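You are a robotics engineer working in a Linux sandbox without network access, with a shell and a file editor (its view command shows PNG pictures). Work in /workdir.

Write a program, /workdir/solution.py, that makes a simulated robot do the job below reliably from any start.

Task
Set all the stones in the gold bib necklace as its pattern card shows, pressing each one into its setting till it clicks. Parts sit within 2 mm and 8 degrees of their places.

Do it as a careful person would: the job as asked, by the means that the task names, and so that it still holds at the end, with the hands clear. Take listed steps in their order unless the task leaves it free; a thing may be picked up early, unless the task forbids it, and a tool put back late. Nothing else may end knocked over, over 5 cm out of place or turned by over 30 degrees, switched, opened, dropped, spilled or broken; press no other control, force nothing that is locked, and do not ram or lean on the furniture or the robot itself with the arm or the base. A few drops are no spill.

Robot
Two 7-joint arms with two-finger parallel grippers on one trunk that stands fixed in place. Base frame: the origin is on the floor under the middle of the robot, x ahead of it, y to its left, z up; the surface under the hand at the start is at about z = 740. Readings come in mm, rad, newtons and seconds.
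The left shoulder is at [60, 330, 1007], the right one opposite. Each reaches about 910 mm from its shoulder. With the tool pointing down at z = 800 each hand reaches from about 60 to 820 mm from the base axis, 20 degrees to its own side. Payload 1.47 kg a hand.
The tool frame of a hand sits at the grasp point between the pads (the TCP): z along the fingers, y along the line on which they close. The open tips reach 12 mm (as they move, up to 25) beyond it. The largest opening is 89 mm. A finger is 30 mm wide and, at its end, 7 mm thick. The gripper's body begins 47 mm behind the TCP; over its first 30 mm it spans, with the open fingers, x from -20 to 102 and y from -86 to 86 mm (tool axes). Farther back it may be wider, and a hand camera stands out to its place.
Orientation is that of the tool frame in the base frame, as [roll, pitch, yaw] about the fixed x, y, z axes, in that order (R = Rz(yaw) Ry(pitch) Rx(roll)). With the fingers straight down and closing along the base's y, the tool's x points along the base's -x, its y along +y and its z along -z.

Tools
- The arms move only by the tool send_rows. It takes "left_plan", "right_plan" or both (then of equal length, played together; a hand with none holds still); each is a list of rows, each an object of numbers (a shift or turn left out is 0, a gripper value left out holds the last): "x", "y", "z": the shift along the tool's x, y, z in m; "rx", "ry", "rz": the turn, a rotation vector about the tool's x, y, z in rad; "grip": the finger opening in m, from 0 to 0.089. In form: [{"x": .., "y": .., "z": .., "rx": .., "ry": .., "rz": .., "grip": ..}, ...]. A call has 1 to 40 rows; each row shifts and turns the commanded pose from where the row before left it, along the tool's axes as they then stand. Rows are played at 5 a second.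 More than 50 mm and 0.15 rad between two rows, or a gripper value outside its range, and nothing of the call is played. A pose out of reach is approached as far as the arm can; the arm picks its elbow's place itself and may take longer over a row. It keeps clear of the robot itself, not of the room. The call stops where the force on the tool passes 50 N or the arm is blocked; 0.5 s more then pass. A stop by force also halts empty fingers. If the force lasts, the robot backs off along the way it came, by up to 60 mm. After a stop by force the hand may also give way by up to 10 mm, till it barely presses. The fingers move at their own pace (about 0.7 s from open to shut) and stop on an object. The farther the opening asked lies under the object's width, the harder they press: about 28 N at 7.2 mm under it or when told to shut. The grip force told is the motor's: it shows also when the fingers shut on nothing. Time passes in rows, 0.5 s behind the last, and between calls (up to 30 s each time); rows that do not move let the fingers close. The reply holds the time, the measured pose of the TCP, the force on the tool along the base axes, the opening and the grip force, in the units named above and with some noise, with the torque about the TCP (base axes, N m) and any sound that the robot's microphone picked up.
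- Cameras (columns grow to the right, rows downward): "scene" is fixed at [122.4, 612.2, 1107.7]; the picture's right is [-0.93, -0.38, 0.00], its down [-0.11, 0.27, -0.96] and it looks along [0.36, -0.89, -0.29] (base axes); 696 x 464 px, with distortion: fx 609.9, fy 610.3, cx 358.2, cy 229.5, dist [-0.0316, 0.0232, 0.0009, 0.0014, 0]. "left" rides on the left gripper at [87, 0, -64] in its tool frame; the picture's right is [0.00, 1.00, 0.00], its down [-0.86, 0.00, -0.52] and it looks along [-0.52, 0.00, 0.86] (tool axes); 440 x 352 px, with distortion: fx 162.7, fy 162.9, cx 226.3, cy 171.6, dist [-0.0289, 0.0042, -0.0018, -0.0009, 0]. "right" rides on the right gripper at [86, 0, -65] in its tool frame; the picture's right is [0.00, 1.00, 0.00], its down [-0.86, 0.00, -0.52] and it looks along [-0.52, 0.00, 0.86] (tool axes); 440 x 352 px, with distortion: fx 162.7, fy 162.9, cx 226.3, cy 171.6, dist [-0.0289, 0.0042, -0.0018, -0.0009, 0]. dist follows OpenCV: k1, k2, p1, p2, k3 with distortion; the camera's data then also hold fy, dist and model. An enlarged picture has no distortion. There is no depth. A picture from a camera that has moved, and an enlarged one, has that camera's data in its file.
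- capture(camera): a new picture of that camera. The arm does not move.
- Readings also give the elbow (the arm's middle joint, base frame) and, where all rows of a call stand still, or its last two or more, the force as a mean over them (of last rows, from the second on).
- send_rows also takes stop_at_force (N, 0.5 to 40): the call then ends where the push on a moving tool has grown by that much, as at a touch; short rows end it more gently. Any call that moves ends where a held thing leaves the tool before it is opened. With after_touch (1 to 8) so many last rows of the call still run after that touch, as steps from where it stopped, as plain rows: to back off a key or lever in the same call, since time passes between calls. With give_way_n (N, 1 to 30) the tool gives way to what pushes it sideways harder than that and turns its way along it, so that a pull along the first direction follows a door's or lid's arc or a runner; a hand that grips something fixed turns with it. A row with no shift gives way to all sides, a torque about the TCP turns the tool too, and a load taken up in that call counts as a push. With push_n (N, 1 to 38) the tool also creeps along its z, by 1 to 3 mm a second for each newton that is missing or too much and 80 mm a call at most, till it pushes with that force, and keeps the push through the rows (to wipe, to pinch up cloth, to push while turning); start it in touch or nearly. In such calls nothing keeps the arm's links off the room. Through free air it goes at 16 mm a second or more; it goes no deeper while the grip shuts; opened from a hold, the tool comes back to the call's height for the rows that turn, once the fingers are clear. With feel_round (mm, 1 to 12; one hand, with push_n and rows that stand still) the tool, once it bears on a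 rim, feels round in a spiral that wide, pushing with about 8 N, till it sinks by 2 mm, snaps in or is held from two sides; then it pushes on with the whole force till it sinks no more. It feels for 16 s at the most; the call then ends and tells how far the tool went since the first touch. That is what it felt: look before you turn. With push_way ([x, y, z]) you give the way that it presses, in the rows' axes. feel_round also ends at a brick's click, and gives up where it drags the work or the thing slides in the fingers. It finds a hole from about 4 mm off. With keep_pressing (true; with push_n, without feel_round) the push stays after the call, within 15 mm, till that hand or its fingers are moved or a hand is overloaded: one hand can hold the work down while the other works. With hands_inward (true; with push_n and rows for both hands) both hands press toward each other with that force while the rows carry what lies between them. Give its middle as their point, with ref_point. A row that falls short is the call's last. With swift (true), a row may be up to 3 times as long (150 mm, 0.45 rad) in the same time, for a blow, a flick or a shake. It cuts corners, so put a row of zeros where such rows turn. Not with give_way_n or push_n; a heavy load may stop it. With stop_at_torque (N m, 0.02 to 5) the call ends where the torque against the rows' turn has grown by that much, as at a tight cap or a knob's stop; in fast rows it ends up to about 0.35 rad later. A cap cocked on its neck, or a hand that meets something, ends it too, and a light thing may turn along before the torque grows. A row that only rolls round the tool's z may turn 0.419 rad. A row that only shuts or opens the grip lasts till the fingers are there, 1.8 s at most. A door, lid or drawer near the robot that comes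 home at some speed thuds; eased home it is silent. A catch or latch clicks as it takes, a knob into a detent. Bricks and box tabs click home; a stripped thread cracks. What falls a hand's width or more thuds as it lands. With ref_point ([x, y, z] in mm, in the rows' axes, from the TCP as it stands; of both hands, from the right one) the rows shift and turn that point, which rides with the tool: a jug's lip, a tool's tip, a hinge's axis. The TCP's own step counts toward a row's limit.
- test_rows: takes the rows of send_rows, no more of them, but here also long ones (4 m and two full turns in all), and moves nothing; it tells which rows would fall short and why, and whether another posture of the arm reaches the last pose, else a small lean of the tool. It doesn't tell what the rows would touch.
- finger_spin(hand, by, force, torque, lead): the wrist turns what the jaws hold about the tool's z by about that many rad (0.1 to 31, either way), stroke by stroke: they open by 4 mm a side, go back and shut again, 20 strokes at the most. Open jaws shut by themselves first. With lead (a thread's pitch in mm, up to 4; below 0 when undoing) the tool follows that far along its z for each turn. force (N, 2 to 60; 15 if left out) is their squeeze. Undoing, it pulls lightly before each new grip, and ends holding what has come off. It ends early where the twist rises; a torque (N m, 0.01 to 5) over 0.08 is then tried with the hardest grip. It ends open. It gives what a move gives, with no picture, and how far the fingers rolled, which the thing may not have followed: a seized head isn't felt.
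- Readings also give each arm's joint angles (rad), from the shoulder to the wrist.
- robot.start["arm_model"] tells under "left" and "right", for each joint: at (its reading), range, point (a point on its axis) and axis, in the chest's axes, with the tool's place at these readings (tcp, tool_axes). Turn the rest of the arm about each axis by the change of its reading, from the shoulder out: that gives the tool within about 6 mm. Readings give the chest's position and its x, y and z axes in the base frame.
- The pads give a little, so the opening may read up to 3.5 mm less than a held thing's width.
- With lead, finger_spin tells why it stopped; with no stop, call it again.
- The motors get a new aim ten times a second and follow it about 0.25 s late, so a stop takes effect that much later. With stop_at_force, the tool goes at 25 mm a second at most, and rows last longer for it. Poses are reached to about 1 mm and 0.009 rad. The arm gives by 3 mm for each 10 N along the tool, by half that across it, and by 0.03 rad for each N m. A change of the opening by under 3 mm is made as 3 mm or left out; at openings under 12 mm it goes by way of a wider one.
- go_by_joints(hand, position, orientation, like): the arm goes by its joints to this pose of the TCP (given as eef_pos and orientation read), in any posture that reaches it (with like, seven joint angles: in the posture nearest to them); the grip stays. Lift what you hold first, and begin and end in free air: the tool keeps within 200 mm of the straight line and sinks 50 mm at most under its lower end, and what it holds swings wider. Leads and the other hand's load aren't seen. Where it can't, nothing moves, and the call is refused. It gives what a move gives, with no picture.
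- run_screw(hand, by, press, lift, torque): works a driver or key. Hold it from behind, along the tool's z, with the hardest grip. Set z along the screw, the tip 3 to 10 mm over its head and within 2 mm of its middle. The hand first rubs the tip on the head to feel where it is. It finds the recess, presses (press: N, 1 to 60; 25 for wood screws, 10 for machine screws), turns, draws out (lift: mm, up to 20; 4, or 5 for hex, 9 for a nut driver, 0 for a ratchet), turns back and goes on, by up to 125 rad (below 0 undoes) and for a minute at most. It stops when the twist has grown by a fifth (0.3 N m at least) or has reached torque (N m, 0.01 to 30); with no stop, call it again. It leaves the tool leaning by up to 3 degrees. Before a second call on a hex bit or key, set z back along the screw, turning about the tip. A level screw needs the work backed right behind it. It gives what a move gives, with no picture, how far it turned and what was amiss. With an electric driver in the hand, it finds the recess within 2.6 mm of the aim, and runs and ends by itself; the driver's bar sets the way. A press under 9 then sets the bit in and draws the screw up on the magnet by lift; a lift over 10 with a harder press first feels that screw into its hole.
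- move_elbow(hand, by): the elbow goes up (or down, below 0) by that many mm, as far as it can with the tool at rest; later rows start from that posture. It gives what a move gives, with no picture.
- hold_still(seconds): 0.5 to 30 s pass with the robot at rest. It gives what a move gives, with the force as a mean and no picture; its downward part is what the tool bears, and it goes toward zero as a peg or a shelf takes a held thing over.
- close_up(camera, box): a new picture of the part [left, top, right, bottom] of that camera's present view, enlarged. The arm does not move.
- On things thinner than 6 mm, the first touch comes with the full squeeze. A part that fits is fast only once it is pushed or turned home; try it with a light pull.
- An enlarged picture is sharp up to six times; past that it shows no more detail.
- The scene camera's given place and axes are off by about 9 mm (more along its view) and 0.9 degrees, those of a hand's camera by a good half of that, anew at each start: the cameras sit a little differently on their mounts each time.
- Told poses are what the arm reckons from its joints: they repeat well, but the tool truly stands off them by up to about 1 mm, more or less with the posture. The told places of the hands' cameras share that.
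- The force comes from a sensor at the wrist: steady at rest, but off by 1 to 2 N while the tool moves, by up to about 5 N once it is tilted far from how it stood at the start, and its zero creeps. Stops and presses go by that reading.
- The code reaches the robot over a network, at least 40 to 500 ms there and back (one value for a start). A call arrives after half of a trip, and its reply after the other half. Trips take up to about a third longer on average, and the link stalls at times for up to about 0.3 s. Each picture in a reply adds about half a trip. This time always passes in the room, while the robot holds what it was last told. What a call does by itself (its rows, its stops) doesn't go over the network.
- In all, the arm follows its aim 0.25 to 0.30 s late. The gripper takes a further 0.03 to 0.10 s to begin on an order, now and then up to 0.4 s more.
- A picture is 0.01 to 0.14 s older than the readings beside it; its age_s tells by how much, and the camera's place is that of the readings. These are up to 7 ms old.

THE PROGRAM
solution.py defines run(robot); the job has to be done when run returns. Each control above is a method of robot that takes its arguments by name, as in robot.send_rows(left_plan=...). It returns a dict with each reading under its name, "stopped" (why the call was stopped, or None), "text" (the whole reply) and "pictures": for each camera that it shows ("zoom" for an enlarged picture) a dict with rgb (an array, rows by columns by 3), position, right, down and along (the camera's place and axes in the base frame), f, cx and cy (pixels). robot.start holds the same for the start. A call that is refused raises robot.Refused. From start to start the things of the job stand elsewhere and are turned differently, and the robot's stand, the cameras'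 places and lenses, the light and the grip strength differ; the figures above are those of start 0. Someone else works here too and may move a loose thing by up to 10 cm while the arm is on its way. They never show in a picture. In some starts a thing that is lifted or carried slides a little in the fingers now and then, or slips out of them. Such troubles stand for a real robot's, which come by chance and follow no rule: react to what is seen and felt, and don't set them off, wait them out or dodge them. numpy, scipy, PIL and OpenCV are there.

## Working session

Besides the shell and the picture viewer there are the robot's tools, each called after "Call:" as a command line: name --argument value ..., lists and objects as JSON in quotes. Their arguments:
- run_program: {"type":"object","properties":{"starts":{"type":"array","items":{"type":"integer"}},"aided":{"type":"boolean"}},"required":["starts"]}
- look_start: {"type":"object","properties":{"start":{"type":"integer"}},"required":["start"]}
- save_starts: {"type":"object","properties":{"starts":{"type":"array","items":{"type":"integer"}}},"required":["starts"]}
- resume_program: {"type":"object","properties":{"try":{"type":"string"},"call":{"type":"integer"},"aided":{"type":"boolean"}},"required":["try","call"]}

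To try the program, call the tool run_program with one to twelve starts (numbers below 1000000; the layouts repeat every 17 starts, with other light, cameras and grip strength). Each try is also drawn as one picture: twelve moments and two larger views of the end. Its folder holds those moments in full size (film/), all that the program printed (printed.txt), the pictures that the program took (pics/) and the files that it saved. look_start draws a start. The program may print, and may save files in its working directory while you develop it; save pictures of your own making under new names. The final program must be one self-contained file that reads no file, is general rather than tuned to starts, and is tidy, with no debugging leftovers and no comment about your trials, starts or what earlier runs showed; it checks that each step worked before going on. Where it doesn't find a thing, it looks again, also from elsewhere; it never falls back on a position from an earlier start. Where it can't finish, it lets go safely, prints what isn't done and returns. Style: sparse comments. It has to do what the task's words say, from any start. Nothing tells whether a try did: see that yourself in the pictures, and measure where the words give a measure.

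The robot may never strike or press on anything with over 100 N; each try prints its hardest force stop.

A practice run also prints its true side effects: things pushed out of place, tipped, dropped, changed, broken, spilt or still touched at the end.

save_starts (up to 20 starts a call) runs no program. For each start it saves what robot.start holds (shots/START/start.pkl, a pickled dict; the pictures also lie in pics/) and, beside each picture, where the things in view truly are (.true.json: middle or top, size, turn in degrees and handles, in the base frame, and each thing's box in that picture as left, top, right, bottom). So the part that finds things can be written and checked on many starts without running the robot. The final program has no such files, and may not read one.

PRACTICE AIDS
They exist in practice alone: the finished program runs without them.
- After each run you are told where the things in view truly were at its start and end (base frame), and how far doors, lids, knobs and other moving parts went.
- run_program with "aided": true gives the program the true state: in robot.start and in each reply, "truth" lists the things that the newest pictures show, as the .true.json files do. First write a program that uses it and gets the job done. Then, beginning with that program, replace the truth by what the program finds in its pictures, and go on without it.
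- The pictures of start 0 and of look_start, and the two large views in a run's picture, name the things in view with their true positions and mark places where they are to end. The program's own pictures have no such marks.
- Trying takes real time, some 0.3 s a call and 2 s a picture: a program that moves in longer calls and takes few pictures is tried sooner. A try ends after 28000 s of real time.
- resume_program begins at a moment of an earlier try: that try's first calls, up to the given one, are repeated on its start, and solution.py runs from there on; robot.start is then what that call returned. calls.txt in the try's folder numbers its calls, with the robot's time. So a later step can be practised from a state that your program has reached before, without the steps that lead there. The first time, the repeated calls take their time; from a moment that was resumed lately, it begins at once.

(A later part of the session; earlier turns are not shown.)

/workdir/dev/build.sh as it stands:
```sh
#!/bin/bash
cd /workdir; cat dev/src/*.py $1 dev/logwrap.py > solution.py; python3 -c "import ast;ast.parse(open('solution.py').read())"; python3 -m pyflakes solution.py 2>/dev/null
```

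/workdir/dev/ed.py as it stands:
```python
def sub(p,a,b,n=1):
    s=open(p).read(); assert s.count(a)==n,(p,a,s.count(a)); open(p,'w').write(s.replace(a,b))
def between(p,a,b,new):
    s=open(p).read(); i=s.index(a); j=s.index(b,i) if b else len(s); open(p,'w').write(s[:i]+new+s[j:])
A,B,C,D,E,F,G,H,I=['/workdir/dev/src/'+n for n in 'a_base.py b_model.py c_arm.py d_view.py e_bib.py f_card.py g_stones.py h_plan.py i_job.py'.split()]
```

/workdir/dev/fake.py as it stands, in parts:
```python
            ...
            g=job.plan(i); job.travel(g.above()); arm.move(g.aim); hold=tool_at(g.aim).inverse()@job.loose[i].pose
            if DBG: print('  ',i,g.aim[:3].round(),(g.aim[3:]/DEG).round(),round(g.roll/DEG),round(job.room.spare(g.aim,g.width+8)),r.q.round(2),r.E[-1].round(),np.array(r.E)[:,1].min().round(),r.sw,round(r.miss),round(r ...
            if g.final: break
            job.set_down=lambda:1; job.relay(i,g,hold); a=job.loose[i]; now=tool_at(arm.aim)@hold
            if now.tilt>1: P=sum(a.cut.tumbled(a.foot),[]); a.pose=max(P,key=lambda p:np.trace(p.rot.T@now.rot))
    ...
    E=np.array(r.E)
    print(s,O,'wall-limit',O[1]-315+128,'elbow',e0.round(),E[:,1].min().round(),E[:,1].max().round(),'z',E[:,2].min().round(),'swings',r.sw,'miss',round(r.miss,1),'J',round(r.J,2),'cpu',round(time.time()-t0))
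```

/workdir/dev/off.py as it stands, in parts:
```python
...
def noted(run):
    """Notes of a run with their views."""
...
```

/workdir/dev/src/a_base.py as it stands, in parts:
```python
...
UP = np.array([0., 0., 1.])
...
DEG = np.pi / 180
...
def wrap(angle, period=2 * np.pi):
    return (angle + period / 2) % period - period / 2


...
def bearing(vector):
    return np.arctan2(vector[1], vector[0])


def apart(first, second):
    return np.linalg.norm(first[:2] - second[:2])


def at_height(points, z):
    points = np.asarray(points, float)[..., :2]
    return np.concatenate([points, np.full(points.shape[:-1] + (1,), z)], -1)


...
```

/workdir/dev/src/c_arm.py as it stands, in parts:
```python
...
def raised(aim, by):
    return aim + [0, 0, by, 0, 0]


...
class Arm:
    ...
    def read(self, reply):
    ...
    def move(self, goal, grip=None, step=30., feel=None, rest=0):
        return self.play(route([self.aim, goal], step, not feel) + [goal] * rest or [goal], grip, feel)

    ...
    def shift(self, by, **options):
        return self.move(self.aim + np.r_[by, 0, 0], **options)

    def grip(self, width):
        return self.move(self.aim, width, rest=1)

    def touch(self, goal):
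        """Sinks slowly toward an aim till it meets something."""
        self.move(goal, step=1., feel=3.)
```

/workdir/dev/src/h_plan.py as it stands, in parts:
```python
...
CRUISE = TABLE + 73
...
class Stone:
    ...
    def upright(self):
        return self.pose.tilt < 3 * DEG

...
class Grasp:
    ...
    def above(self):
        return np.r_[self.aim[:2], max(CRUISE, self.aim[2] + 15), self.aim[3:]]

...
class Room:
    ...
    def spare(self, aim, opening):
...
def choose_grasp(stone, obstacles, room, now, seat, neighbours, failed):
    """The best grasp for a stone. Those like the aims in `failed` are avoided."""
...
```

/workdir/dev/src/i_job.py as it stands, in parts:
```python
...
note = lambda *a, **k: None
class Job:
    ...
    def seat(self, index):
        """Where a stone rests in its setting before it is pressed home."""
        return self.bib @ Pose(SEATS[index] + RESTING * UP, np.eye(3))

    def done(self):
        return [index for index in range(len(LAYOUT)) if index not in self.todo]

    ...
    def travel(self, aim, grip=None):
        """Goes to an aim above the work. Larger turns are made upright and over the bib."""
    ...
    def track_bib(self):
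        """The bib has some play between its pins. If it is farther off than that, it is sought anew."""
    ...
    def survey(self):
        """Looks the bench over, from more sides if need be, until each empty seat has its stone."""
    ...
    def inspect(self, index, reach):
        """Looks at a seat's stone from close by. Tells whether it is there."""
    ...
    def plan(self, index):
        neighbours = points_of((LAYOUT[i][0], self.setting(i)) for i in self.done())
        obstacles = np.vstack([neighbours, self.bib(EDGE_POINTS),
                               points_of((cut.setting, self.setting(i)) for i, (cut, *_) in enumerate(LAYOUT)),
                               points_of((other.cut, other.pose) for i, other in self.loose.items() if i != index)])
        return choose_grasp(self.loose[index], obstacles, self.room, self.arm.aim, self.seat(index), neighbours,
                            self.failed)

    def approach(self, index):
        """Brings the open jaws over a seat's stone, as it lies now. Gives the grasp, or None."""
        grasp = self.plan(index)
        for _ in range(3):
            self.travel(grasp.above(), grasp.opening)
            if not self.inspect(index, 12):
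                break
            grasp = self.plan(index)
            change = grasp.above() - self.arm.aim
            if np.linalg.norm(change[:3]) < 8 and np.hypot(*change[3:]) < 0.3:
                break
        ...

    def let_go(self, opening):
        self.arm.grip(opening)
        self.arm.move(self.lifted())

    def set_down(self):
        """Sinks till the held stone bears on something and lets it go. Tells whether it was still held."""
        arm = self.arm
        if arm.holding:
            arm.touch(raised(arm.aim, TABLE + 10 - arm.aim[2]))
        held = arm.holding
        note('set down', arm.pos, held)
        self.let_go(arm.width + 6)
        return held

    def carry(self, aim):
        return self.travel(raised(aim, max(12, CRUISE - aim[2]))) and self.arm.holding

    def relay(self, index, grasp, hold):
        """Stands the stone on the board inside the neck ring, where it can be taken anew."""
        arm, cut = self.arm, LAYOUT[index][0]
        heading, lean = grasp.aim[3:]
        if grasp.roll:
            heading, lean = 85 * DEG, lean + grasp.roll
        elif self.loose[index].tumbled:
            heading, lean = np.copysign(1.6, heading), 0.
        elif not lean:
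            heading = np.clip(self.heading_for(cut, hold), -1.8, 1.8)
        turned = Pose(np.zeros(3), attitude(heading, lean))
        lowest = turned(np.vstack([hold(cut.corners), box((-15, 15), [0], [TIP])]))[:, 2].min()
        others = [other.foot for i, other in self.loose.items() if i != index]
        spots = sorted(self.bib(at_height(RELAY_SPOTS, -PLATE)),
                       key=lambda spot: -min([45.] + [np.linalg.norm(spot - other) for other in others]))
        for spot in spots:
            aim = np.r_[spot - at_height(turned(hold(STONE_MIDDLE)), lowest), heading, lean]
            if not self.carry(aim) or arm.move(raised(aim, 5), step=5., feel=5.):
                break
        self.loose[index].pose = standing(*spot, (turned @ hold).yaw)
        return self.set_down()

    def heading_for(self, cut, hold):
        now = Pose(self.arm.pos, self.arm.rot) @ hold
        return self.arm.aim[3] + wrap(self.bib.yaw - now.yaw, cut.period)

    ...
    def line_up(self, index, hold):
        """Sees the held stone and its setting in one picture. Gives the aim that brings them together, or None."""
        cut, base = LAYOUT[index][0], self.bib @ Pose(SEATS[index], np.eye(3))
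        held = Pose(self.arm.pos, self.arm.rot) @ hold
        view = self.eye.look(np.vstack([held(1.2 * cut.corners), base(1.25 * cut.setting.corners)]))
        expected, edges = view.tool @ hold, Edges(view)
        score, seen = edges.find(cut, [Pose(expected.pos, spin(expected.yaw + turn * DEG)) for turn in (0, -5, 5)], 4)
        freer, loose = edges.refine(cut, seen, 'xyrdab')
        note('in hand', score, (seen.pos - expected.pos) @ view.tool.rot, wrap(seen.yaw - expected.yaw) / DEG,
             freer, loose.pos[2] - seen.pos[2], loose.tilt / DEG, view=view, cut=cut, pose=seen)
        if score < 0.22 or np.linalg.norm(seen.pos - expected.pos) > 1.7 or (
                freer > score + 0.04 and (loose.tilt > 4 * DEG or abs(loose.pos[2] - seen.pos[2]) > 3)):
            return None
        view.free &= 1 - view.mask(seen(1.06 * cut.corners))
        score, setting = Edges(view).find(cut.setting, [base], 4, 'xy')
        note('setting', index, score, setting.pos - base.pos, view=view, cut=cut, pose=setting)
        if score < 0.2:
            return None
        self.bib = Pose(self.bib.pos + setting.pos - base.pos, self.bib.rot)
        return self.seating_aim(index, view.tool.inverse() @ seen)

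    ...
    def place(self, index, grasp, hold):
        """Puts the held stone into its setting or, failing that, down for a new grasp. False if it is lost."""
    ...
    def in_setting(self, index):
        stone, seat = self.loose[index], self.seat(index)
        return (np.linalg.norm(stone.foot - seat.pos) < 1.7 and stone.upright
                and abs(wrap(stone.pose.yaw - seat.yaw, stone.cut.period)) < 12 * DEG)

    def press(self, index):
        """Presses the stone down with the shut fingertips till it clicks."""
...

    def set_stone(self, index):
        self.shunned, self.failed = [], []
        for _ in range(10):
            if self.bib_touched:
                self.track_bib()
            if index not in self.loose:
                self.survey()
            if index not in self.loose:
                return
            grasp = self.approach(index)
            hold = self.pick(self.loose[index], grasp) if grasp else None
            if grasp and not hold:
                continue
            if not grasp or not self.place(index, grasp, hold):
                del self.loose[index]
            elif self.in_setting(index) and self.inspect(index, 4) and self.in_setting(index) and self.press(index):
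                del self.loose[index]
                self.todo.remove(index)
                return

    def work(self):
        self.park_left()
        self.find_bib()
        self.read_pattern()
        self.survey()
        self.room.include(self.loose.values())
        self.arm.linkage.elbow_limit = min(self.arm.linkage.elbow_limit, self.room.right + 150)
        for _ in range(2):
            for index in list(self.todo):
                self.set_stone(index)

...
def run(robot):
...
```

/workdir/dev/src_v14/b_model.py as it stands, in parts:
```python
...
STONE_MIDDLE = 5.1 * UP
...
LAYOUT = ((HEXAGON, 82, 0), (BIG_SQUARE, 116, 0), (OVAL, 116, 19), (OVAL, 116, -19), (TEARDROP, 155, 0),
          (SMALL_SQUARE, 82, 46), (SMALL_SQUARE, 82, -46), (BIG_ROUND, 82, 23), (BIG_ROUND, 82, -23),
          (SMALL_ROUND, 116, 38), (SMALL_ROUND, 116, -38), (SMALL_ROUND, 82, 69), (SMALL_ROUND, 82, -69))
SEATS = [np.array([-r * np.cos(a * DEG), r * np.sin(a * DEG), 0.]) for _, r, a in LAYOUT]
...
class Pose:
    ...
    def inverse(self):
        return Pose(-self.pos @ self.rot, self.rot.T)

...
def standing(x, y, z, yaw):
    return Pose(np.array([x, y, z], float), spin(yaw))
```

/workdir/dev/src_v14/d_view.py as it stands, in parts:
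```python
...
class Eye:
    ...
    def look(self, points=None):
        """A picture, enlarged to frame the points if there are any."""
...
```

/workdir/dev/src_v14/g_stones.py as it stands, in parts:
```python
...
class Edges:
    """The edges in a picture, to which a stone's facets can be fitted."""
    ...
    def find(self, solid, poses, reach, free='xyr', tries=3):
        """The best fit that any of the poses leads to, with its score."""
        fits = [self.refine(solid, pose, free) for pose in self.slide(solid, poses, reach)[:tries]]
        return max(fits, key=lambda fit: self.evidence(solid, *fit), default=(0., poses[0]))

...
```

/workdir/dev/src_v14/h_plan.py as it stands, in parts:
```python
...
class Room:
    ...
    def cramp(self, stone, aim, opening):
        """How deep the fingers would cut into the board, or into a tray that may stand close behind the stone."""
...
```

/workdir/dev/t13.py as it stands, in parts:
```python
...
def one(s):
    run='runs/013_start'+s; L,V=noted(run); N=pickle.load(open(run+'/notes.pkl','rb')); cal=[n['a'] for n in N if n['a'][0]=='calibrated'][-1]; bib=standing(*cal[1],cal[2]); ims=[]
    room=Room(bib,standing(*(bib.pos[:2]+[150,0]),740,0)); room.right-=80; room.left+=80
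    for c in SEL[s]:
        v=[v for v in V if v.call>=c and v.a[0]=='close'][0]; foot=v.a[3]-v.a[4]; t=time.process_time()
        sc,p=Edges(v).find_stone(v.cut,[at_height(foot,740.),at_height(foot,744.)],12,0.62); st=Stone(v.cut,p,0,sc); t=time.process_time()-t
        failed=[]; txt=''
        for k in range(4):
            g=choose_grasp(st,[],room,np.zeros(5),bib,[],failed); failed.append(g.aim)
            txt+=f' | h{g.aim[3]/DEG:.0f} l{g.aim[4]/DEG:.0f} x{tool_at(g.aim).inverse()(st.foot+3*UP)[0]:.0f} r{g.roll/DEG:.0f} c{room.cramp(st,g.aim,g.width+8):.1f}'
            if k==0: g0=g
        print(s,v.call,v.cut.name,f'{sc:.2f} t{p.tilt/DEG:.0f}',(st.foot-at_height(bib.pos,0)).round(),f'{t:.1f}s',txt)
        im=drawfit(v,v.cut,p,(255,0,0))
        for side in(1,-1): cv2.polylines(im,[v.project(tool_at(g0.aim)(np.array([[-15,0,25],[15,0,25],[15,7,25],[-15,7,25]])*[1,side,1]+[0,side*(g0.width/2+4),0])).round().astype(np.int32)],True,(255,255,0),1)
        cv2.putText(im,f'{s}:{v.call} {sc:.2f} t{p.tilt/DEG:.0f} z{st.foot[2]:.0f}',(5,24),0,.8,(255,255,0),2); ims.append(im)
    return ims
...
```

```bash
cd /workdir; python3 - <<'EOF'
exec(open('dev/ed.py').read())
between(I,"    def approach(self, index):","    def let_go(",'''    def approach(self, index):
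        """Brings the open jaws over a seat's stone, as it lies now. Gives the grasp, or None."""
        grasp = self.plan(index)
        for _ in range(3):
            self.travel(grasp.above(), grasp.opening)
            if not self.inspect(index, 12):
                self.failed.append(grasp.aim)
                del self.loose[index]
                return None
            grasp = self.plan(index)
            change = grasp.above() - self.arm.aim
            if np.linalg.norm(change[:3]) < 8 and np.hypot(*change[3:]) < 0.3:
                break
        return grasp if self.travel(grasp.above(), grasp.opening) else None

    def pick(self, index, grasp):
        """Takes hold of a seat's stone. Gives its pose in the hand, or None."""
        arm, stone = self.arm, self.loose[index]
        if stone.on_board or grasp.lift:
            if not arm.move(grasp.aim, step=5., feel=5.):
                arm.shift(1.5 * UP)
        else:
            if arm.move(raised(grasp.aim, 1), step=5., feel=5.):
                arm.touch(raised(grasp.aim, -9))
            note('floor', arm.pos[2] - grasp.aim[2])
            arm.shift(np.clip(grasp.aim[2] + 1 - arm.pos[2], 1., 1.5 if grasp.aim[4] else 3.) * UP)
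        self.bib_touched |= stone.on_board and not grasp.final
        high = arm.pos[2] - grasp.aim[2]
        if high < grasp.slack:
            arm.grip(max(0, grasp.width - (8 if grasp.final else 14)))
            if not arm.holding:
                self.shunned.append(self.loose.pop(index).foot)
        hold = Pose(arm.pos, arm.rot).inverse() @ stone.pose
        note('picked', grasp.aim[3:] / DEG, arm.pos - grasp.aim[:3], arm.width - grasp.width, hold.pos, grasp.final, grasp.roll / DEG, arm.holding, grasp.lift, grasp.slack)
        hold.pos[1] -= hold(STONE_MIDDLE)[1]
        if arm.holding and -10 < arm.width - grasp.width < 4.5 and not arm.popped:
            grasp.final &= abs(high) < 2 and abs(arm.width - grasp.width) < 1.5
            return hold
        self.failed.append(grasp.aim)
        self.let_go(max(grasp.opening, arm.width + 4 * arm.holding))
        return None

''')
between(I,"    def relay(self","        turned = Pose(",'''    def relay(self, index, grasp, hold):
        """Stands the stone on the board inside the neck ring, where it can be taken anew."""
        arm, stone, cut = self.arm, self.loose[index], LAYOUT[index][0]
        heading, lean = grasp.aim[3:]
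        if grasp.roll:
            heading, lean = 85 * DEG, lean + grasp.roll
        elif stone.tumbled:  # it is laid crosswise, since only a hand turned sideways has the room to roll it
            axis = heading if stone.upside_down else bearing(stone.pose.rot[:, 2])
            heading, lean = np.clip(heading + wrap(np.pi / 2 - axis, np.pi), -1.9, 1.9), 0.
        elif not lean:
            heading = np.clip(self.heading_for(cut, hold), -1.8, 1.8)
''')
sub(I,"key=lambda spot: -min([45.] + [np.linalg.norm(spot - other) for other in others]))","key=lambda spot: -min([45.] + [apart(spot, other) for other in others]))")
sub(I,"        self.loose[index].pose = standing(*spot","        stone.pose = standing(*spot")
sub(I,"cut, base = LAYOUT[index][0], self.bib @ Pose(SEATS[index], np.eye(3))","cut, base = LAYOUT[index][0], self.setting(index)")
between(I,"    def set_stone(self, index):","    def work(",'''    def review(self):
        """A pop tells that a set stone has come loose. Each is looked for, and pressed again if it is there."""
        self.arm.popped = False
        self.track_bib()
        for index in self.done():
            cut, setting = LAYOUT[index][0], self.setting(index)
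            self.travel(np.r_[at_height(setting.pos, CRUISE), self.bib.yaw, 0], grip=30)
            view = self.eye.look(setting(1.5 * cut.corners))
            score, pose = Edges(view).find(cut, [setting, self.seat(index)], 2)
            note('review', index, score, pose.pos - setting.pos, view=view, cut=cut, pose=pose)
            if score > 0.3 and apart(pose.pos, setting.pos) < 2.5:
                self.press(index)
            else:
                self.todo.append(index)

    def set_stone(self, index):
        self.shunned, self.failed = [], []
        for _ in range(10):
            if self.arm.popped:
                self.review()
            if self.bib_touched:
                self.track_bib()
            if index not in self.loose:
                self.survey()
            if index not in self.loose:
                return
            grasp = self.approach(index)
            hold = grasp and self.pick(index, grasp)
            if not hold:
                continue
            if not self.place(index, grasp, hold):
                del self.loose[index]
            elif self.in_setting(index) and self.inspect(index, 4) and self.in_setting(index) and self.press(index):
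                del self.loose[index]
                self.todo.remove(index)
                return

''')
sub(I,"        for _ in range(2):\n            for index in list(self.todo):","        for _ in range(3):\n            for index in list(self.todo):")
EOF
grep -n "set_stones" dev/src/*.py; dev/build.sh; cat dev/off.py
```

```text
"""Offline helpers: load the sources and logged pictures."""
import sys,glob,pickle,numpy as np,cv2,time
np.set_printoptions(suppress=True,precision=3,linewidth=170)
exec(compile(''.join(open(f).read() for f in sorted(glob.glob('/workdir/dev/src/*.py'))),'/tmp/all.py','exec'))
open('/tmp/all.py','w').write(''.join(open(f).read() for f in sorted(glob.glob('/workdir/dev/src/*.py'))))
def loadlog(path):
    L=pickle.load(open(path,'rb'))
    for n,kw,o in L:
        for p in o.get('pictures',{}).values():
            if 'png' in p: p['rgb']=cv2.imdecode(p.pop('png'),1)
    return L
class Fake:
    def __init__(s,L): s.start=L[0][2]
    def capture(s,**k): return s.o
    close_up=capture
def views(path):
    L=loadlog(path); r=Fake(L); arm=Arm(r); eye=Eye(r,arm); out=[]
    for i,(n,kw,o) in enumerate(L[1:],1):
        if 'right_eef_pos' in o: arm.read(o)
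        elif kw.get('camera')=='right':
            r.o=o; v=eye.look(arm.pos[None] if 'box' in kw else None); v.tag=n.split(':')[1]; v.zoom='box' in kw; v.truth=o.get('truth'); v.call=i; v.width=arm.width; out.append(v)
    return eye,out
def save(name,ims,cols=4,scale=1):
    h=max(i.shape[0] for i in ims); w=max(i.shape[1] for i in ims)
    M=np.zeros((h*((len(ims)+cols-1)//cols),w*cols,3),np.uint8)
    for k,i in enumerate(ims):
        if i.ndim==2: i=np.dstack([i]*3)
        M[k//cols*h:k//cols*h+i.shape[0],k%cols*w:k%cols*w+i.shape[1]]=i
    if scale!=1: M=cv2.resize(M,None,fx=scale,fy=scale,interpolation=cv2.INTER_AREA)
    cv2.imwrite(name,M[...,::-1])
def dots(im,px,c=(0,255,0),r=0):
    for p in px: cv2.circle(im,tuple((p*16).round().astype(int).clip(-99999,99999).tolist()),r*16,c,-1,shift=4)
    return im
EXP=sorted(glob.glob('/workdir/runs/00[89]_*/log.pkl'))
CUTS=[SMALL_ROUND,BIG_ROUND,OVAL,HEXAGON,SMALL_SQUARE,BIG_SQUARE,TEARDROP]
def cutof(t):
    n=t['name'].split()[0]; big=t['size'][0]>17
    return {'round':BIG_ROUND if big else SMALL_ROUND,'square':BIG_SQUARE if big else SMALL_SQUARE,'oval':OVAL,'hexagon':HEXAGON,'teardrop':TEARDROP}[n]
def prep(f):
    eye,V=views(f)
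    A=np.concatenate([np.c_[v.tool.rot,np.eye(3)] for v in V]); O=np.array([v.told.pos-v.tool(CAMERA_AT) for v in V])
    b=np.linalg.lstsq(A,O.ravel(),rcond=None)[0][3:]
    x=pickle.load(open(f[:-7]+'cal.pkl','rb')); T={}
    for v in V:
        v.told.pos-=b; v.remount(x[:6])
        for t in v.truth or []:
            if t['name'].endswith(' stone'): T[tuple(t['centre'])]=t
    return V,list(T.values()),standing(*x[6:8],763,x[8])
def drawfit(v,cut,pose,c=(0,255,0),im=None):
    im=v.rgb.copy() if im is None else im
    return dots(im,v.project(pose(Edges(v).wire(cut,pose)[0])),c)
def noted(run):
    """Notes of a run with their views."""
    L=loadlog(run+'/log.pkl'); N=pickle.load(open(run+'/notes.pkl','rb')); out=[]
    for n in N:
        if n['cam'] is None: continue
        o=L[n['call']][2]; p=list(o['pictures'].values())[0]; v=View(p,Pose(*n['cam'][:2]),np.zeros(6)); v.tool=Pose(*n['cam'][2:])
        w=[x[2]['right_gripper_width'] for x in L[:n['call']] if 'right_gripper_width' in x[2]][-1]
        v.free=1-v.mask(*(v.tool(part) for part in finger_shapes(w))); v.width=w
        v.cut=[c for c in CUTS if c.name==n['cut']][0]; v.fit=Pose(*n['pose']); v.a=n['a']; v.call=n['call']; out.append(v)
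    return L,out
def placings(run):
    """In-hand views with the bib pose then believed, the seat, the tracking view and what followed."""
    L,V=noted(run); N=pickle.load(open(run+'/notes.pkl','rb')); V={v.call:v for v in V}; out=[]; idx=None; done=[]
    for k,n in enumerate(N):
        a=n['a']
        if a[0]=='calibrated': bib=standing(*a[1],a[2]); mount=a[3]; offset=a[5]
        if a[0]=='inspect': idx=a[1]
        if a[0]=='pressed' and a[2]: done.append(a[1])
        if a[0]=='track':
            before=bib; agree=a[3]; tc=n['call']
            if a[3]>100:
                yaw=bib.yaw+a[2]; bib=Pose(bib(BIB_MIDDLE)+a[1]-spin(yaw)@BIB_MIDDLE,spin(yaw))
        if a[0]=='in hand':
            v=V[n['call']]; v.bib=bib; v.before=before; v.agree=agree; v.index=idx; v.done=list(done); v.mount=mount; v.run=run[-11:]
            p=L[tc][2]['pictures']['zoom']; told=told_pose(p); told.pos-=offset
            v.track=View(p,told,mount); v.track.free=1-v.track.mask(*(v.tool(part) for part in finger_shapes(v.width)))
            nx=[m for m in N[k:] if m['a'][0]=='lowered']; v.lowered=nx[0]['a'] if nx else None
            nx=[m for m in N[k:] if m['a'][0]=='inspect']; v.after=V[nx[0]['call']] if nx else None
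            if agree>60 and v.a[1]>0.3: out.append(v)
    return out
def unplain(o):
    if isinstance(o,tuple) and o and isinstance(o[0],str):
        if o[0]=='P': return Pose(*o[1:])
        if o[0]=='C': return [c for c in CUTS if c.name==o[1]][0]
        if o[0]=='V':
            v=View.__new__(View); v.__dict__.update({k:unplain(x) for k,x in o[1].items()}); return v
    return o
def plain(o):
    if isinstance(o,Pose): return ('P',o.pos,o.rot)
    if isinstance(o,Cut): return ('C',o.name)
    if isinstance(o,View): return ('V',{k:plain(x) for k,x in o.__dict__.items()})
    return o
def loadviews(f): return [unplain(o) for o in pickle.load(open(f,'rb'))]
```

```bash
cd /workdir; python3 - <<'EOF'
exec(open('dev/ed.py').read())
sub(I,"        return grasp if self.travel(grasp.above(), grasp.opening) else None\n","""        if self.travel(grasp.above(), grasp.opening):
            return grasp
        self.failed.append(grasp.aim)
        return None
""")
p='dev/fake.py'
sub(p,"job.room.spare(g.aim,g.width+8)","job.room.spare(g.aim,g.opening)")
sub(p,"            if g.final: break\n","            r.rel+=not g.final; r.lift+=g.lift>0\n            if g.final: break\n")
sub(p,"s.J=9","s.J=9; s.rel=s.lift=0")
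sub(p,"'swings',r.sw,","'swings',r.sw,'relays',r.rel,'lifts',r.lift,")
EOF
(OMP_NUM_THREADS=1 timeout 560 python3 dev/fake.py > /tmp/f0.txt 2>&1 &) ; T=1 OMP_NUM_THREADS=1 timeout 560 python3 dev/fake.py > /tmp/f1.txt 2>&1; cat /tmp/f0.txt /tmp/f1.txt
```

```text
0 [ 520 -175] wall-limit -362 elbow -324.0 -346.0 -210.0 z 1226.0 swings 20 relays 10 lifts 0 miss 0.0 J 0.22 cpu 4
1 [ 720 -175] wall-limit -362 elbow -324.0 -323.0 -176.0 z 1096.0 swings 7 relays 10 lifts 0 miss 0.0 J 0.16 cpu 4
2 [ 720 -175] wall-limit -362 elbow -334.0 -328.0 -135.0 z 1072.0 swings 4 relays 10 lifts 0 miss 0.0 J 0.11 cpu 4
3 [ 620 -275] wall-limit -462 elbow -334.0 -354.0 -236.0 z 1216.0 swings 10 relays 10 lifts 0 miss 0.0 J 0.12 cpu 4
4 [ 720 -175] wall-limit -362 elbow -320.0 -329.0 -180.0 z 1070.0 swings 7 relays 10 lifts 0 miss 0.0 J 0.14 cpu 4
5 [ 720 -175] wall-limit -362 elbow -318.0 -325.0 -171.0 z 1108.0 swings 6 relays 10 lifts 0 miss 0.0 J 0.23 cpu 4
6 [ 720 -275] wall-limit -462 elbow -328.0 -394.0 -243.0 z 1136.0 swings 5 relays 10 lifts 0 miss 0.0 J 0.38 cpu 3
7 [ 720 -275] wall-limit -462 elbow -334.0 -382.0 -210.0 z 1141.0 swings 7 relays 10 lifts 0 miss 0.0 J 0.28 cpu 4
8 [ 620 -175] wall-limit -362 elbow -321.0 -343.0 -152.0 z 1149.0 swings 13 relays 10 lifts 0 miss 0.0 J 0.08 cpu 4
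9 [ 670 -225] wall-limit -412 elbow -326.0 -338.0 -148.0 z 1144.0 swings 9 relays 10 lifts 0 miss 0.0 J 0.17 cpu 4
10 [ 670 -175] wall-limit -362 elbow -332.0 -336.0 -131.0 z 1126.0 swings 9 relays 10 lifts 0 miss 0.0 J 0.07 cpu 4
11 [ 670 -175] wall-limit -362 elbow -333.0 -334.0 -172.0 z 1124.0 swings 7 relays 10 lifts 0 miss 0.0 J 0.19 cpu 3
12 [ 720 -175] wall-limit -362 elbow -318.0 -325.0 -180.0 z 1070.0 swings 7 relays 10 lifts 0 miss 0.0 J -0.41 cpu 4
13 [ 670 -225] wall-limit -412 elbow -334.0 -378.0 -147.0 z 1143.0 swings 9 relays 10 lifts 0 miss 0.0 J 0.05 cpu 4
14 [ 670 -275] wall-limit -462 elbow -327.0 -386.0 -219.0 z 1189.0 swings 10 relays 10 lifts 0 miss 0.0 J 0.31 cpu 4
15 [ 520 -175] wall-limit -362 elbow -318.0 -337.0 -205.0 z 1206.0 swings 22 relays 10 lifts 0 miss 0.0 J 0.11 cpu 6
16 [ 770 -225] wall-limit -412 elbow -325.0 -301.0 -141.0 z 1032.0 swings 5 relays 10 lifts 0 miss 0.0 J 0.11 cpu 4
0 [ 520 -175] wall-limit -362 elbow -324.0 -337.0 -186.0 z 1232.0 swings 32 relays 16 lifts 0 miss 0.0 J 0.27 cpu 5
1 [ 720 -175] wall-limit -362 elbow -324.0 -330.0 -130.0 z 1075.0 swings 13 relays 14 lifts 0 miss 0.0 J 0.16 cpu 5
2 [ 720 -175] wall-limit -362 elbow -334.0 -328.0 -138.0 z 1074.0 swings 4 relays 15 lifts 0 miss 0.0 J 0.11 cpu 4
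3 [ 620 -275] wall-limit -462 elbow -334.0 -368.0 -199.0 z 1203.0 swings 18 relays 14 lifts 0 miss 0.0 J 0.09 cpu 4
4 [ 720 -175] wall-limit -362 elbow -320.0 -332.0 -139.0 z 1063.0 swings 13 relays 16 lifts 0 miss 0.0 J 0.14 cpu 5
5 [ 720 -175] wall-limit -362 elbow -318.0 -323.0 -124.0 z 1085.0 swings 13 relays 14 lifts 0 miss 0.0 J 0.1 cpu 5
6 [ 720 -275] wall-limit -462 elbow -328.0 -380.0 -141.0 z 1126.0 swings 10 relays 16 lifts 0 miss 0.0 J 0.14 cpu 5
7 [ 720 -275] wall-limit -462 elbow -334.0 -372.0 -142.0 z 1116.0 swings 7 relays 15 lifts 0 miss 0.0 J 0.16 cpu 4
8 [ 620 -175] wall-limit -362 elbow -321.0 -343.0 -164.0 z 1155.0 swings 11 relays 15 lifts 0 miss 0.0 J 0.13 cpu 4
9 [ 670 -225] wall-limit -412 elbow -326.0 -338.0 -141.0 z 1139.0 swings 12 relays 15 lifts 0 miss 0.0 J 0.06 cpu 4
10 [ 670 -175] wall-limit -362 elbow -332.0 -336.0 -153.0 z 1142.0 swings 11 relays 16 lifts 0 miss 0.0 J 0.1 cpu 5
11 [ 670 -175] wall-limit -362 elbow -333.0 -333.0 -149.0 z 1114.0 swings 14 relays 16 lifts 0 miss 0.0 J 0.05 cpu 5
12 [ 720 -175] wall-limit -362 elbow -318.0 -321.0 -126.0 z 1053.0 swings 11 relays 16 lifts 0 miss 0.0 J -0.41 cpu 6
13 [ 670 -225] wall-limit -412 elbow -334.0 -378.0 -149.0 z 1138.0 swings 9 relays 14 lifts 0 miss 0.0 J 0.06 cpu 5
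14 [ 670 -275] wall-limit -462 elbow -327.0 -364.0 -156.0 z 1101.0 swings 13 relays 17 lifts 0 miss 0.0 J 0.15 cpu 4
15 [ 520 -175] wall-limit -362 elbow -318.0 -345.0 -217.0 z 1206.0 swings 21 relays 16 lifts 0 miss 0.0 J 0.11 cpu 5
16 [ 770 -225] wall-limit -412 elbow -325.0 -363.0 -143.0 z 1035.0 swings 10 relays 15 lifts 0 miss 0.0 J 0.11 cpu 5
```

```bash
cd /workdir; for d in runs/012_start10[0-5]; do echo $d $(grep -c "picked" $d/notes.txt) $(grep "picked" $d/notes.txt | grep -c "True") $(grep -c "set down" $d/notes.txt); done; grep picked runs/012_start100/notes.txt | head -30;  D=1 OMP_NUM_THREADS=1 python3 dev/fake.py 15
```

```text
runs/012_start100 23 13 10
runs/012_start101 24 14 11
runs/012_start102 24 14 10
runs/012_start103 36 26 22
runs/012_start104 23 13 10
runs/012_start105 23 13 10
[35 71s] picked [ 84.82 -20.  ] [0.02 0.06 0.08] 0.147 [ 9.23 -0.04 28.57] False False
[45 90s] picked [25.21  0.  ] [-0.36  0.06 -0.4 ] 0.147 [ 0.35  0.25 27.6 ] True False
[69 125s] picked [-1.13  0.  ] [ 0.46 -0.02  0.3 ] 0.000 [-0.35  0.01 28.3 ] True False
[94 165s] picked [ 85.56 -25.  ] [0.17 0.69 0.  ] 0.400 [ 9.22 -0.21 29.14] False False
[104 183s] picked [-5.64  0.  ] [ 0.41  0.52 -0.2 ] 0.000 [-0.41  0.66 27.8 ] True False
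[129 221s] picked [-91.28 -20.  ] [-0.04 -0.01 -0.32] 0.400 [ 9.14  0.07 28.17] False False
[139 239s] picked [-1.1  0. ] [ 0.36 -0.39  0.1 ] 0.000 [-0.31 -0.39 28.1 ] True False
[164 277s] picked [ 84.92 -10.  ] [ 0.86  0.64 -0.42] -0.150 [ 7.76 -0.8  27.15] False False
[174 295s] picked [-5.21  0.  ] [0.38 0.56 0.  ] -0.000 [-0.29  0.69 28.  ] True False
[198 331s] picked [ 84.75 -20.  ] [ 0.51  0.2  -0.12] 0.000 [ 8.99 -0.45 28.44] False False
[208 349s] picked [-4.92  0.  ] [-0.11 -0.1  -0.5 ] -0.000 [ 0.1  -0.01 27.5 ] True False
[232 386s] picked [-91.08 -15.  ] [-0.23 -0.59 -0.03] -0.000 [ 8.23 -0.17 28.13] False False
[242 404s] picked [-0.96  0.  ] [ 0.05  0.16 -0.3 ] -0.000 [ 0.01  0.11 27.7 ] True False
[266 440s] picked [ 73.31 -10.  ] [0.29 0.29 0.08] 0.165 [ 8.08 -0.15 27.62] False False
[276 455s] picked [51.22  0.  ] [ 0.34  0.17 -0.8 ] 0.165 [-0.29 -0.18 27.2 ] True False
[300 491s] picked [10.43  0.  ] [0.11 0.06 0.4 ] 0.165 [-0.01 -0.01 28.4 ] True False
[326 530s] picked [ 28.34 -10.  ] [0.29 0.27 0.98] -0.193 [ 8.19  0.05 28.52] False False
[337 548s] picked [5.74 0.  ] [-0.05  0.21 -0.7 ] -0.193 [ 0.03  0.2  27.3 ] True False
[361 585s] picked [-80.26 -20.  ] [-0.04  0.61 -0.02] -0.193 [ 9.71  0.11 28.28] False False
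[373 606s] picked [-12.34   0.  ] [ 0.7  -0.18  0.1 ] -0.193 [-0.78 -0.13 28.1 ] True False
[402 648s] picked [9.65 0.  ] [-0.19 -0.28  0.3 ] -0.193 [ 0.3  -0.23 28.3 ] True False
[428 688s] picked [ 73.42 -10.  ] [0.49 0.46 0.18] -0.193 [ 7.8  -0.31 27.78] False False
[438 706s] picked [-16.66   0.  ] [-0.13  0.14 -0.7 ] -0.193 [ 0.16  0.1  27.3 ] True False
   0 [ 296. -389.  774.] [ 89. -25.] 0 2 [-0.82 -0.46  1.05  3.05 -0.08  0.42 -1.31] [  21. -221. 1281.] -291.0 2 0 0.11
   0 [ 490. -175.  788.] [29.  0.] 0 112 [-0.03  0.28  0.37  2.29 -0.18  0.6  -0.03] [ 189. -315. 1275.] -323.0 5 0 0.11
   1 [439.  -5. 772.] [3. 0.] 0 24 [ 0.2   0.47  0.51  2.11 -0.37  0.65  0.93] [ 224. -270. 1248.] -323.0 5 0 0.11
   2 [340.  49. 773.] [-94. -15.] 0 -1 [ 0.18  0.36  0.67  2.43 -0.21  0.23  2.63] [ 193. -273. 1267.] -323.0 5 0 0.11
   2 [ 490. -175.  788.] [-4.  0.] 0 112 [ 0.4   0.26 -0.06  2.29  0.03  0.59  0.39] [ 177. -283. 1276.] -323.0 7 0 0.11
   3 [ 396. -399.  774.] [ 91. -25.] 0 4 [-0.4   0.04  0.36  2.67 -0.88  0.6  -0.84] [ 124. -337. 1297.] -337.0 9 0 0.11
   3 [ 490. -175.  788.] [1. 0.] 0 112 [ 0.68  0.28 -0.33  2.29  0.16  0.6   0.22] [ 170. -263. 1275.] -337.0 11 0 0.11
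   4 [ 351. -352.  773.] [ 92. -10.] 0 11 [-0.18 -0.14  0.16  2.87 -0.38  0.42 -1.27] [  73. -324. 1304.] -337.0 13 0 0.11
   4 [ 490. -175.  788.] [2. 0.] 0 112 [ 0.13  0.27  0.21  2.29 -0.1   0.59  0.39] [ 184. -302. 1276.] -337.0 13 0 0.11
   5 [440.  46. 773.] [-86. -15.] 0 2 [0.3  0.48 0.43 2.14 0.05 0.41 2.14] [ 223. -256. 1245.] -337.0 13 0 0.11
   5 [ 490. -175.  788.] [4. 0.] 0 112 [-0.19  0.3   0.53  2.28 -0.27  0.61  0.47] [ 194. -329. 1273.] -337.0 13 0 0.11
   6 [ 346. -396.  774.] [ 92. -20.] 0 1 [-0.66 -0.16  0.58  2.88 -0.66  0.44 -1.09] [  76. -306. 1303.] -337.0 13 0 0.11
   6 [ 490. -175.  788.] [2. 0.] 0 112 [-0.07  0.29  0.41  2.29 -0.2   0.6   0.45] [ 190. -318. 1274.] -337.0 14 0 0.11
   7 [389.  -4. 772.] [-14.   0.] 0 22 [ 0.13  0.4   0.63  2.26 -0.42  0.6   1.32] [ 206. -279. 1261.] -337.0 14 0 0.11
   8 [ 450. -361.  773.] [ 81. -10.] 0 1 [ 0.08  0.15 -0.1   2.51 -0.31  0.53 -1.15] [ 157. -328. 1288.] -337.0 16 0 0.11
   8 [ 490. -175.  788.] [13.  0.] 0 112 [ 0.35  0.26 -0.    2.29  0.    0.59  0.12] [ 179. -287. 1276.] -337.0 16 0 0.11
   9 [ 298. -344.  773.] [ 33. -10.] 0 2 [-0.58 -0.29  0.67  2.93  0.16  0.6  -0.66] [  42. -279. 1300.] -337.0 18 0 0.11
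   9 [ 490. -175.  788.] [10.  0.] 0 112 [-0.05  0.28  0.39  2.29 -0.19  0.6   0.31] [ 189. -317. 1275.] -337.0 19 0 0.11
   10 [490.  45. 773.] [-79. -15.] 0 0 [ 0.13  0.63  0.56  1.94 -0.15  0.55  2.09] [ 263. -275. 1218.] -337.0 19 0 0.11
   10 [ 490. -175.  788.] [-12.   0.] 0 112 [ 0.51  0.26 -0.16  2.29  0.07  0.59  0.49] [ 175. -276. 1276.] -337.0 21 0 0.11
   11 [ 399. -356.  773.] [ 59. -10.] 0 1 [-0.06  0.05  0.04  2.63 -0.29  0.57 -0.8 ] [ 126. -332. 1297.] -337.0 22 0 0.11
   11 [ 490. -175.  788.] [14.  0.] 0 112 [ 0.18  0.26  0.16  2.29 -0.07  0.59  0.16] [ 183. -299. 1276.] -337.0 22 0 0.11
   12 [339.  -2. 772.] [-11.   0.] 0 21 [ 0.44  0.26  0.41  2.39 -0.2   0.52  1.2 ] [ 161. -259. 1278.] -337.0 22 0 0.11
15 [ 520 -175] wall-limit -362 elbow -318.0 -337.0 -205.0 z 1206.0 swings 22 relays 10 lifts 0 miss 0.0 J 0.11 cpu 4
```

```bash
cd /workdir; cat > dev/t14.py <<'EOF'
exec(open('dev/off.py').read())
import multiprocessing as mp
def one(run):
    L,V=noted(run); out=[]
    for v in V:
        if v.a[0]!='close': continue
        foot=v.a[3]-v.a[4]
        if abs(foot[2]-764.8)>.1: continue
        E=Edges(v); r=[E.find(v.cut,v.cut.upright(at_height(foot,z)),6) for z in (763.,764.8,768.5)]
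        out.append((run[-3:],v.call,v.cut.name,[round(float(x[0]),2) for x in r],round(float(v.a[2]),2),round(v.fit.tilt/DEG),round(v.pose.pos[2])))
    return out
with mp.Pool(2) as P: R=sum(P.map(one,['runs/012_start100','runs/012_start101','runs/012_start102','runs/012_start104','runs/014_start150','runs/014_start139']),[])
d=np.array([r[3] for r in R]); print(len(R),'second wins',(d[:,2]>d[:,1]).sum(),'mean',d.mean(0))
for r in R:
    if r[3][2]>r[3][1]-0.02: print(r)
EOF
OMP_NUM_THREADS=1 python3 dev/t14.py
python3 - <<'EOF'
exec(open('dev/ed.py').read())
p='dev/t13.py'
sub(p,"g=choose_grasp(st,[],room,np.zeros(5),bib,[],failed)","g=choose_grasp(st,np.zeros((0,3)),room,np.zeros(5),bib,np.zeros((0,3)),failed)")
sub(p,"c{room.cramp(st,g.aim,g.width+8):.1f}","L{g.lift:.1f} s{g.slack:.1f}")
EOF
OMP_NUM_THREADS=1 python3 dev/t13.py
```

```text
158 second wins 47 mean [0.316 0.372 0.313]
('150', 426, 'small round', [0.3, 0.39, 0.48], 0.39, 0, 885)
('150', 437, 'small round', [0.27, 0.29, 0.3], 0.46, 166, 886)
('150', 448, 'small round', [0.27, 0.28, 0.29], 0.41, 122, 1131)
('150', 454, 'small round', [0.23, 0.25, 0.24], 0.49, 19, 885)
('150', 615, 'small round', [0.26, 0.26, 0.26], 0.59, 141, 1083)
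('150', 617, 'small round', [0.18, 0.2, 0.21], 0.4, 140, 850)
('150', 662, 'small round', [0.29, 0.3, 0.31], 0.61, 150, 1084)
('150', 664, 'small round', [0.14, 0.13, 0.13], 0.13, 0, 829)
('150', 703, 'small round', [0.28, 0.29, 0.3], 0.61, 150, 1084)
('150', 744, 'small round', [0.28, 0.29, 0.3], 0.6, 150, 1083)
('150', 784, 'small round', [0.29, 0.29, 0.3], 0.61, 150, 1084)
('150', 788, 'small round', [0.13, 0.11, 0.12], 0.13, 0, 828)
('150', 827, 'small round', [0.28, 0.29, 0.3], 0.6, 150, 1084)
('150', 829, 'small round', [0.14, 0.14, 0.13], 0.14, 0, 827)
('150', 867, 'small round', [0.29, 0.3, 0.31], 0.6, 150, 1084)
('150', 869, 'small round', [0.14, 0.13, 0.14], 0.16, 0, 829)
('150', 910, 'small round', [0.29, 0.3, 0.3], 0.61, 150, 1084)
('150', 914, 'small round', [0.13, 0.12, 0.11], 0.42, 146, 829)
('150', 916, 'small round', [0.22, 0.21, 0.23], 0.44, 147, 886)
('150', 925, 'small round', [0.15, 0.17, 0.18], 0.17, 0, 848)
('150', 965, 'small round', [0.29, 0.29, 0.3], 0.61, 150, 1084)
('150', 967, 'small round', [0.22, 0.2, 0.22], 0.2, 0, 885)
('150', 1004, 'small round', [0.29, 0.3, 0.31], 0.61, 149, 1084)
('150', 1006, 'small round', [0.16, 0.17, 0.19], 0.17, 0, 850)
('150', 1044, 'small round', [0.29, 0.3, 0.3], 0.61, 149, 1084)
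('150', 1046, 'small round', [0.17, 0.18, 0.19], 0.18, 0, 849)
('150', 1086, 'small round', [0.28, 0.29, 0.3], 0.61, 150, 1084)
('150', 1088, 'small round', [0.13, 0.12, 0.15], 0.33, 40, 901)
('150', 1090, 'small round', [0.12, 0.13, 0.16], 0.41, 109, 868)
('150', 1092, 'small round', [0.15, 0.14, 0.18], 0.43, 148, 885)
('150', 1101, 'small round', [0.12, 0.13, 0.17], 0.13, 0, 868)
('150', 1139, 'small round', [0.28, 0.29, 0.3], 0.61, 151, 1083)
('150', 1180, 'small round', [0.29, 0.29, 0.3], 0.61, 150, 1083)
('150', 1182, 'small round', [0.14, 0.12, 0.12], 0.12, 0, 829)
('150', 1222, 'small round', [0.29, 0.3, 0.31], 0.6, 150, 1084)
('150', 1224, 'small round', [0.14, 0.13, 0.14], 0.13, 0, 830)
('150', 1262, 'small round', [0.29, 0.3, 0.3], 0.61, 151, 1083)
('150', 1264, 'small round', [0.11, 0.12, 0.12], 0.13, 0, 828)
('139', 122, 'oval', [0.35, 0.46, 0.45], 0.46, 0, 889)
('139', 613, 'small round', [0.32, 0.31, 0.3], 0.54, 173, 1132)
('139', 681, 'small round', [0.28, 0.29, 0.3], 0.6, 114, 1085)
('139', 683, 'small round', [0.24, 0.26, 0.26], 0.59, 126, 889)
('139', 701, 'small round', [0.13, 0.12, 0.14], 0.54, 125, 890)
('139', 710, 'small round', [0.19, 0.22, 0.31], 0.65, 122, 915)
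('139', 719, 'small round', [0.18, 0.17, 0.2], 0.65, 123, 911)
('139', 745, 'small round', [0.3, 0.29, 0.28], 0.67, 167, 1132)
('139', 747, 'small round', [0.23, 0.25, 0.28], 0.48, 178, 835)
('139', 760, 'small round', [0.24, 0.26, 0.27], 0.47, 178, 833)
('139', 762, 'small round', [0.18, 0.18, 0.22], 0.18, 0, 834)
('139', 775, 'small round', [0.3, 0.29, 0.29], 0.64, 166, 1133)
('139', 777, 'small round', [0.24, 0.28, 0.29], 0.51, 178, 833)
('139', 786, 'small round', [0.24, 0.26, 0.29], 0.51, 178, 834)
('139', 795, 'small round', [0.17, 0.18, 0.2], 0.18, 0, 834)
('139', 808, 'small round', [0.31, 0.31, 0.3], 0.66, 167, 1132)
('139', 810, 'small round', [0.24, 0.24, 0.25], 0.44, 178, 835)
('139', 819, 'small round', [0.27, 0.29, 0.31], 0.52, 178, 833)
('139', 821, 'small round', [0.22, 0.24, 0.24], 0.45, 178, 834)
('139', 832, 'small round', [0.2, 0.22, 0.26], 0.48, 178, 834)
('139', 834, 'small round', [0.18, 0.17, 0.21], 0.17, 0, 834)
('139', 849, 'small round', [0.3, 0.3, 0.29], 0.67, 168, 1132)
('139', 851, 'small round', [0.24, 0.26, 0.27], 0.46, 178, 834)
('139', 860, 'small round', [0.18, 0.18, 0.22], 0.11, 0, 834)
('139', 872, 'small round', [0.29, 0.29, 0.28], 0.66, 168, 1132)
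('139', 874, 'small round', [0.23, 0.25, 0.26], 0.45, 178, 834)
('139', 883, 'small round', [0.23, 0.24, 0.24], 0.47, 178, 834)
('139', 885, 'small round', [0.23, 0.25, 0.28], 0.48, 178, 834)
('139', 887, 'small round', [0.26, 0.26, 0.25], 0.45, 178, 833)
('139', 898, 'small round', [0.23, 0.23, 0.25], 0.45, 178, 834)
('139', 900, 'small round', [0.21, 0.25, 0.25], 0.49, 178, 834)
120 60 hexagon 0.72 t139 [-101. -128.  741.] 2.6s  | h-95 l25 x-9 r0 L0.0 s7.3 | h85 l-15 x8 r0 L0.0 s8.5 | h85 l-20 x5 r0 L3.1 s3.1 | h85 l0 x9 r0 L0.0 s8.6
120 72 hexagon 0.72 t139 [-101. -128.  741.] 2.7s  | h-95 l25 x-9 r0 L0.0 s7.3 | h85 l-15 x8 r0 L0.0 s8.5 | h85 l-20 x5 r0 L2.7 s3.5 | h-95 l0 x-9 r0 L0.0 s8.6
120 74 hexagon 0.43 t117 [-102. -128.  740.] 1.9s  | h86 l-20 x4 r0 L1.5 s3.9 | h-94 l20 x-8 r0 L0.0 s7.1 | h86 l-10 x8 r0 L0.0 s8.3 | h-94 l20 x-4 r0 L1.5 s3.9
120 197 hexagon 0.60 t139 [-101. -127.  741.] 2.5s  | h-96 l25 x-9 r0 L0.0 s7.3 | h84 l-15 x8 r0 L0.0 s8.5 | h84 l-15 x4 r0 L2.4 s4.8 | h-96 l0 x-9 r0 L0.0 s8.6
120 600 big round 0.73 t138 [ -40. -144.  741.] 1.4s  | h-89 l0 x5 r0 L0.0 s10.0 | h91 l0 x-9 r0 L0.0 s10.0 | h1 l0 x0 r0 L0.0 s3.5 | h91 l-20 x8 r0 L0.0 s9.3
120 604 big round 0.50 t158 [ -40. -148.  743.] 1.6s  | h-1 l0 x0 r0 L0.0 s5.0 | h90 l0 x0 r0 L0.0 s9.4 | h47 l0 x-5 r0 L0.0 s4.6 | h-48 l0 x-5 r0 L0.0 s4.3
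120 641 big round 0.50 t130 [ -44. -150.  740.] 2.2s  | h-90 l0 x5 r0 L0.0 s4.3 | h-17 l0 x0 r0 L0.0 s9.7 | h90 l0 x-9 r0 L0.0 s4.3 | h-17 l0 x-9 r0 L0.0 s9.7
125 51 hexagon 0.66 t91 [-111. -123.  740.] 2.4s  | h-90 l25 x-9 r0 L1.4 s2.8 | h90 l-15 x8 r0 L0.0 s5.4 | h-67 l10 x-14 r0 L5.9 s1.1 | h90 l-25 x9 r0 L1.4 s2.8
125 585 big round 0.46 t0 [ -26. -120.  740.] 1.2s  | h-90 l15 x-8 r0 L0.0 s3.4 | h78 l0 x9 r0 L0.0 s3.5 | h-80 l0 x-9 r0 L0.0 s3.5 | h100 l-20 x13 r0 L1.9 s2.6
133 56 hexagon 0.49 t0 [-112. -121.  744.] 1.6s  | h-90 l0 x-5 r0 L0.0 s3.5 | h90 l-20 x8 r0 L0.0 s2.8 | h90 l0 x9 r0 L0.0 s3.5 | h-90 l20 x-8 r0 L0.0 s2.8
119 44 hexagon 0.47 t0 [-141. -127.  744.] 2.4s  | h-68 l0 x-9 r0 L0.0 s3.5 | h91 l0 x0 r0 L0.0 s3.5 | h-68 l10 x-8 r0 L1.8 s2.2 | h112 l0 x9 r0 L0.0 s3.5
119 530 big round 0.48 t0 [ -39. -142.  740.] 1.4s  | h-89 l0 x5 r0 L0.0 s3.5 | h91 l0 x-9 r0 L0.0 s3.5 | h1 l0 x0 r0 L0.0 s3.5 | h46 l0 x0 r0 L0.0 s3.5
122 59 hexagon 0.62 t46 [-122. -120.  740.] 2.7s  | h90 l-20 x9 r0 L2.3 s5.0 | h76 l0 x9 r0 L0.0 s8.0 | h-90 l15 x-8 r0 L0.0 s7.9 | h-104 l15 x-13 r0 L2.9 s6.4
122 61 hexagon 0.15 t0 [-122. -117.  740.] 2.7s  | h87 l-20 x13 r0 L0.6 s3.9 | h-93 l0 x-9 r0 L0.0 s3.5 | h-93 l20 x-13 r0 L0.6 s3.9 | h87 l0 x9 r0 L0.0 s3.5
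122 70 hexagon 0.45 t135 [-123. -122.  741.] 2.6s  | h-90 l25 x-9 r0 L0.9 s6.4 | h76 l0 x9 r0 L0.0 s8.5 | h90 l-20 x8 r0 L0.0 s7.8 | h-104 l25 x-14 r0 L4.2 s5.2
122 710 big round 0.61 t179 [ -23. -123.  740.] 2.3s  | h84 l-20 x9 r0 L3.2 s3.5 | h-96 l15 x-8 r0 L0.0 s7.3 | h-74 l0 x-9 r0 L0.0 s7.4 | h-90 l25 x-9 r0 L0.4 s5.7
122 712 big round 0.43 t0 [ -23. -123.  744.] 2.2s  | h84 l0 x5 r0 L0.0 s3.5 | h-74 l0 x-9 r0 L0.0 s3.5 | h84 l-20 x8 r0 L0.0 s2.8 | h-96 l10 x-8 r0 L0.0 s4.0
127 475 big round 0.48 t0 [ -47. -141.  740.] 1.4s  | h86 l0 x-9 r0 L0.0 s3.5 | h-94 l25 x-9 r0 L0.0 s2.2 | h-4 l0 x0 r0 L0.0 s3.5 | h-94 l0 x9 r0 L0.0 s3.5
128 62 hexagon 0.52 t0 [-110. -139.  744.] 1.5s  | h-18 l0 x0 r0 L0.0 s3.5 | h42 l0 x0 r0 L0.0 s3.5 | h-78 l0 x0 r0 L0.0 s3.5 | h-18 l0 x-9 r0 L0.0 s3.5
```

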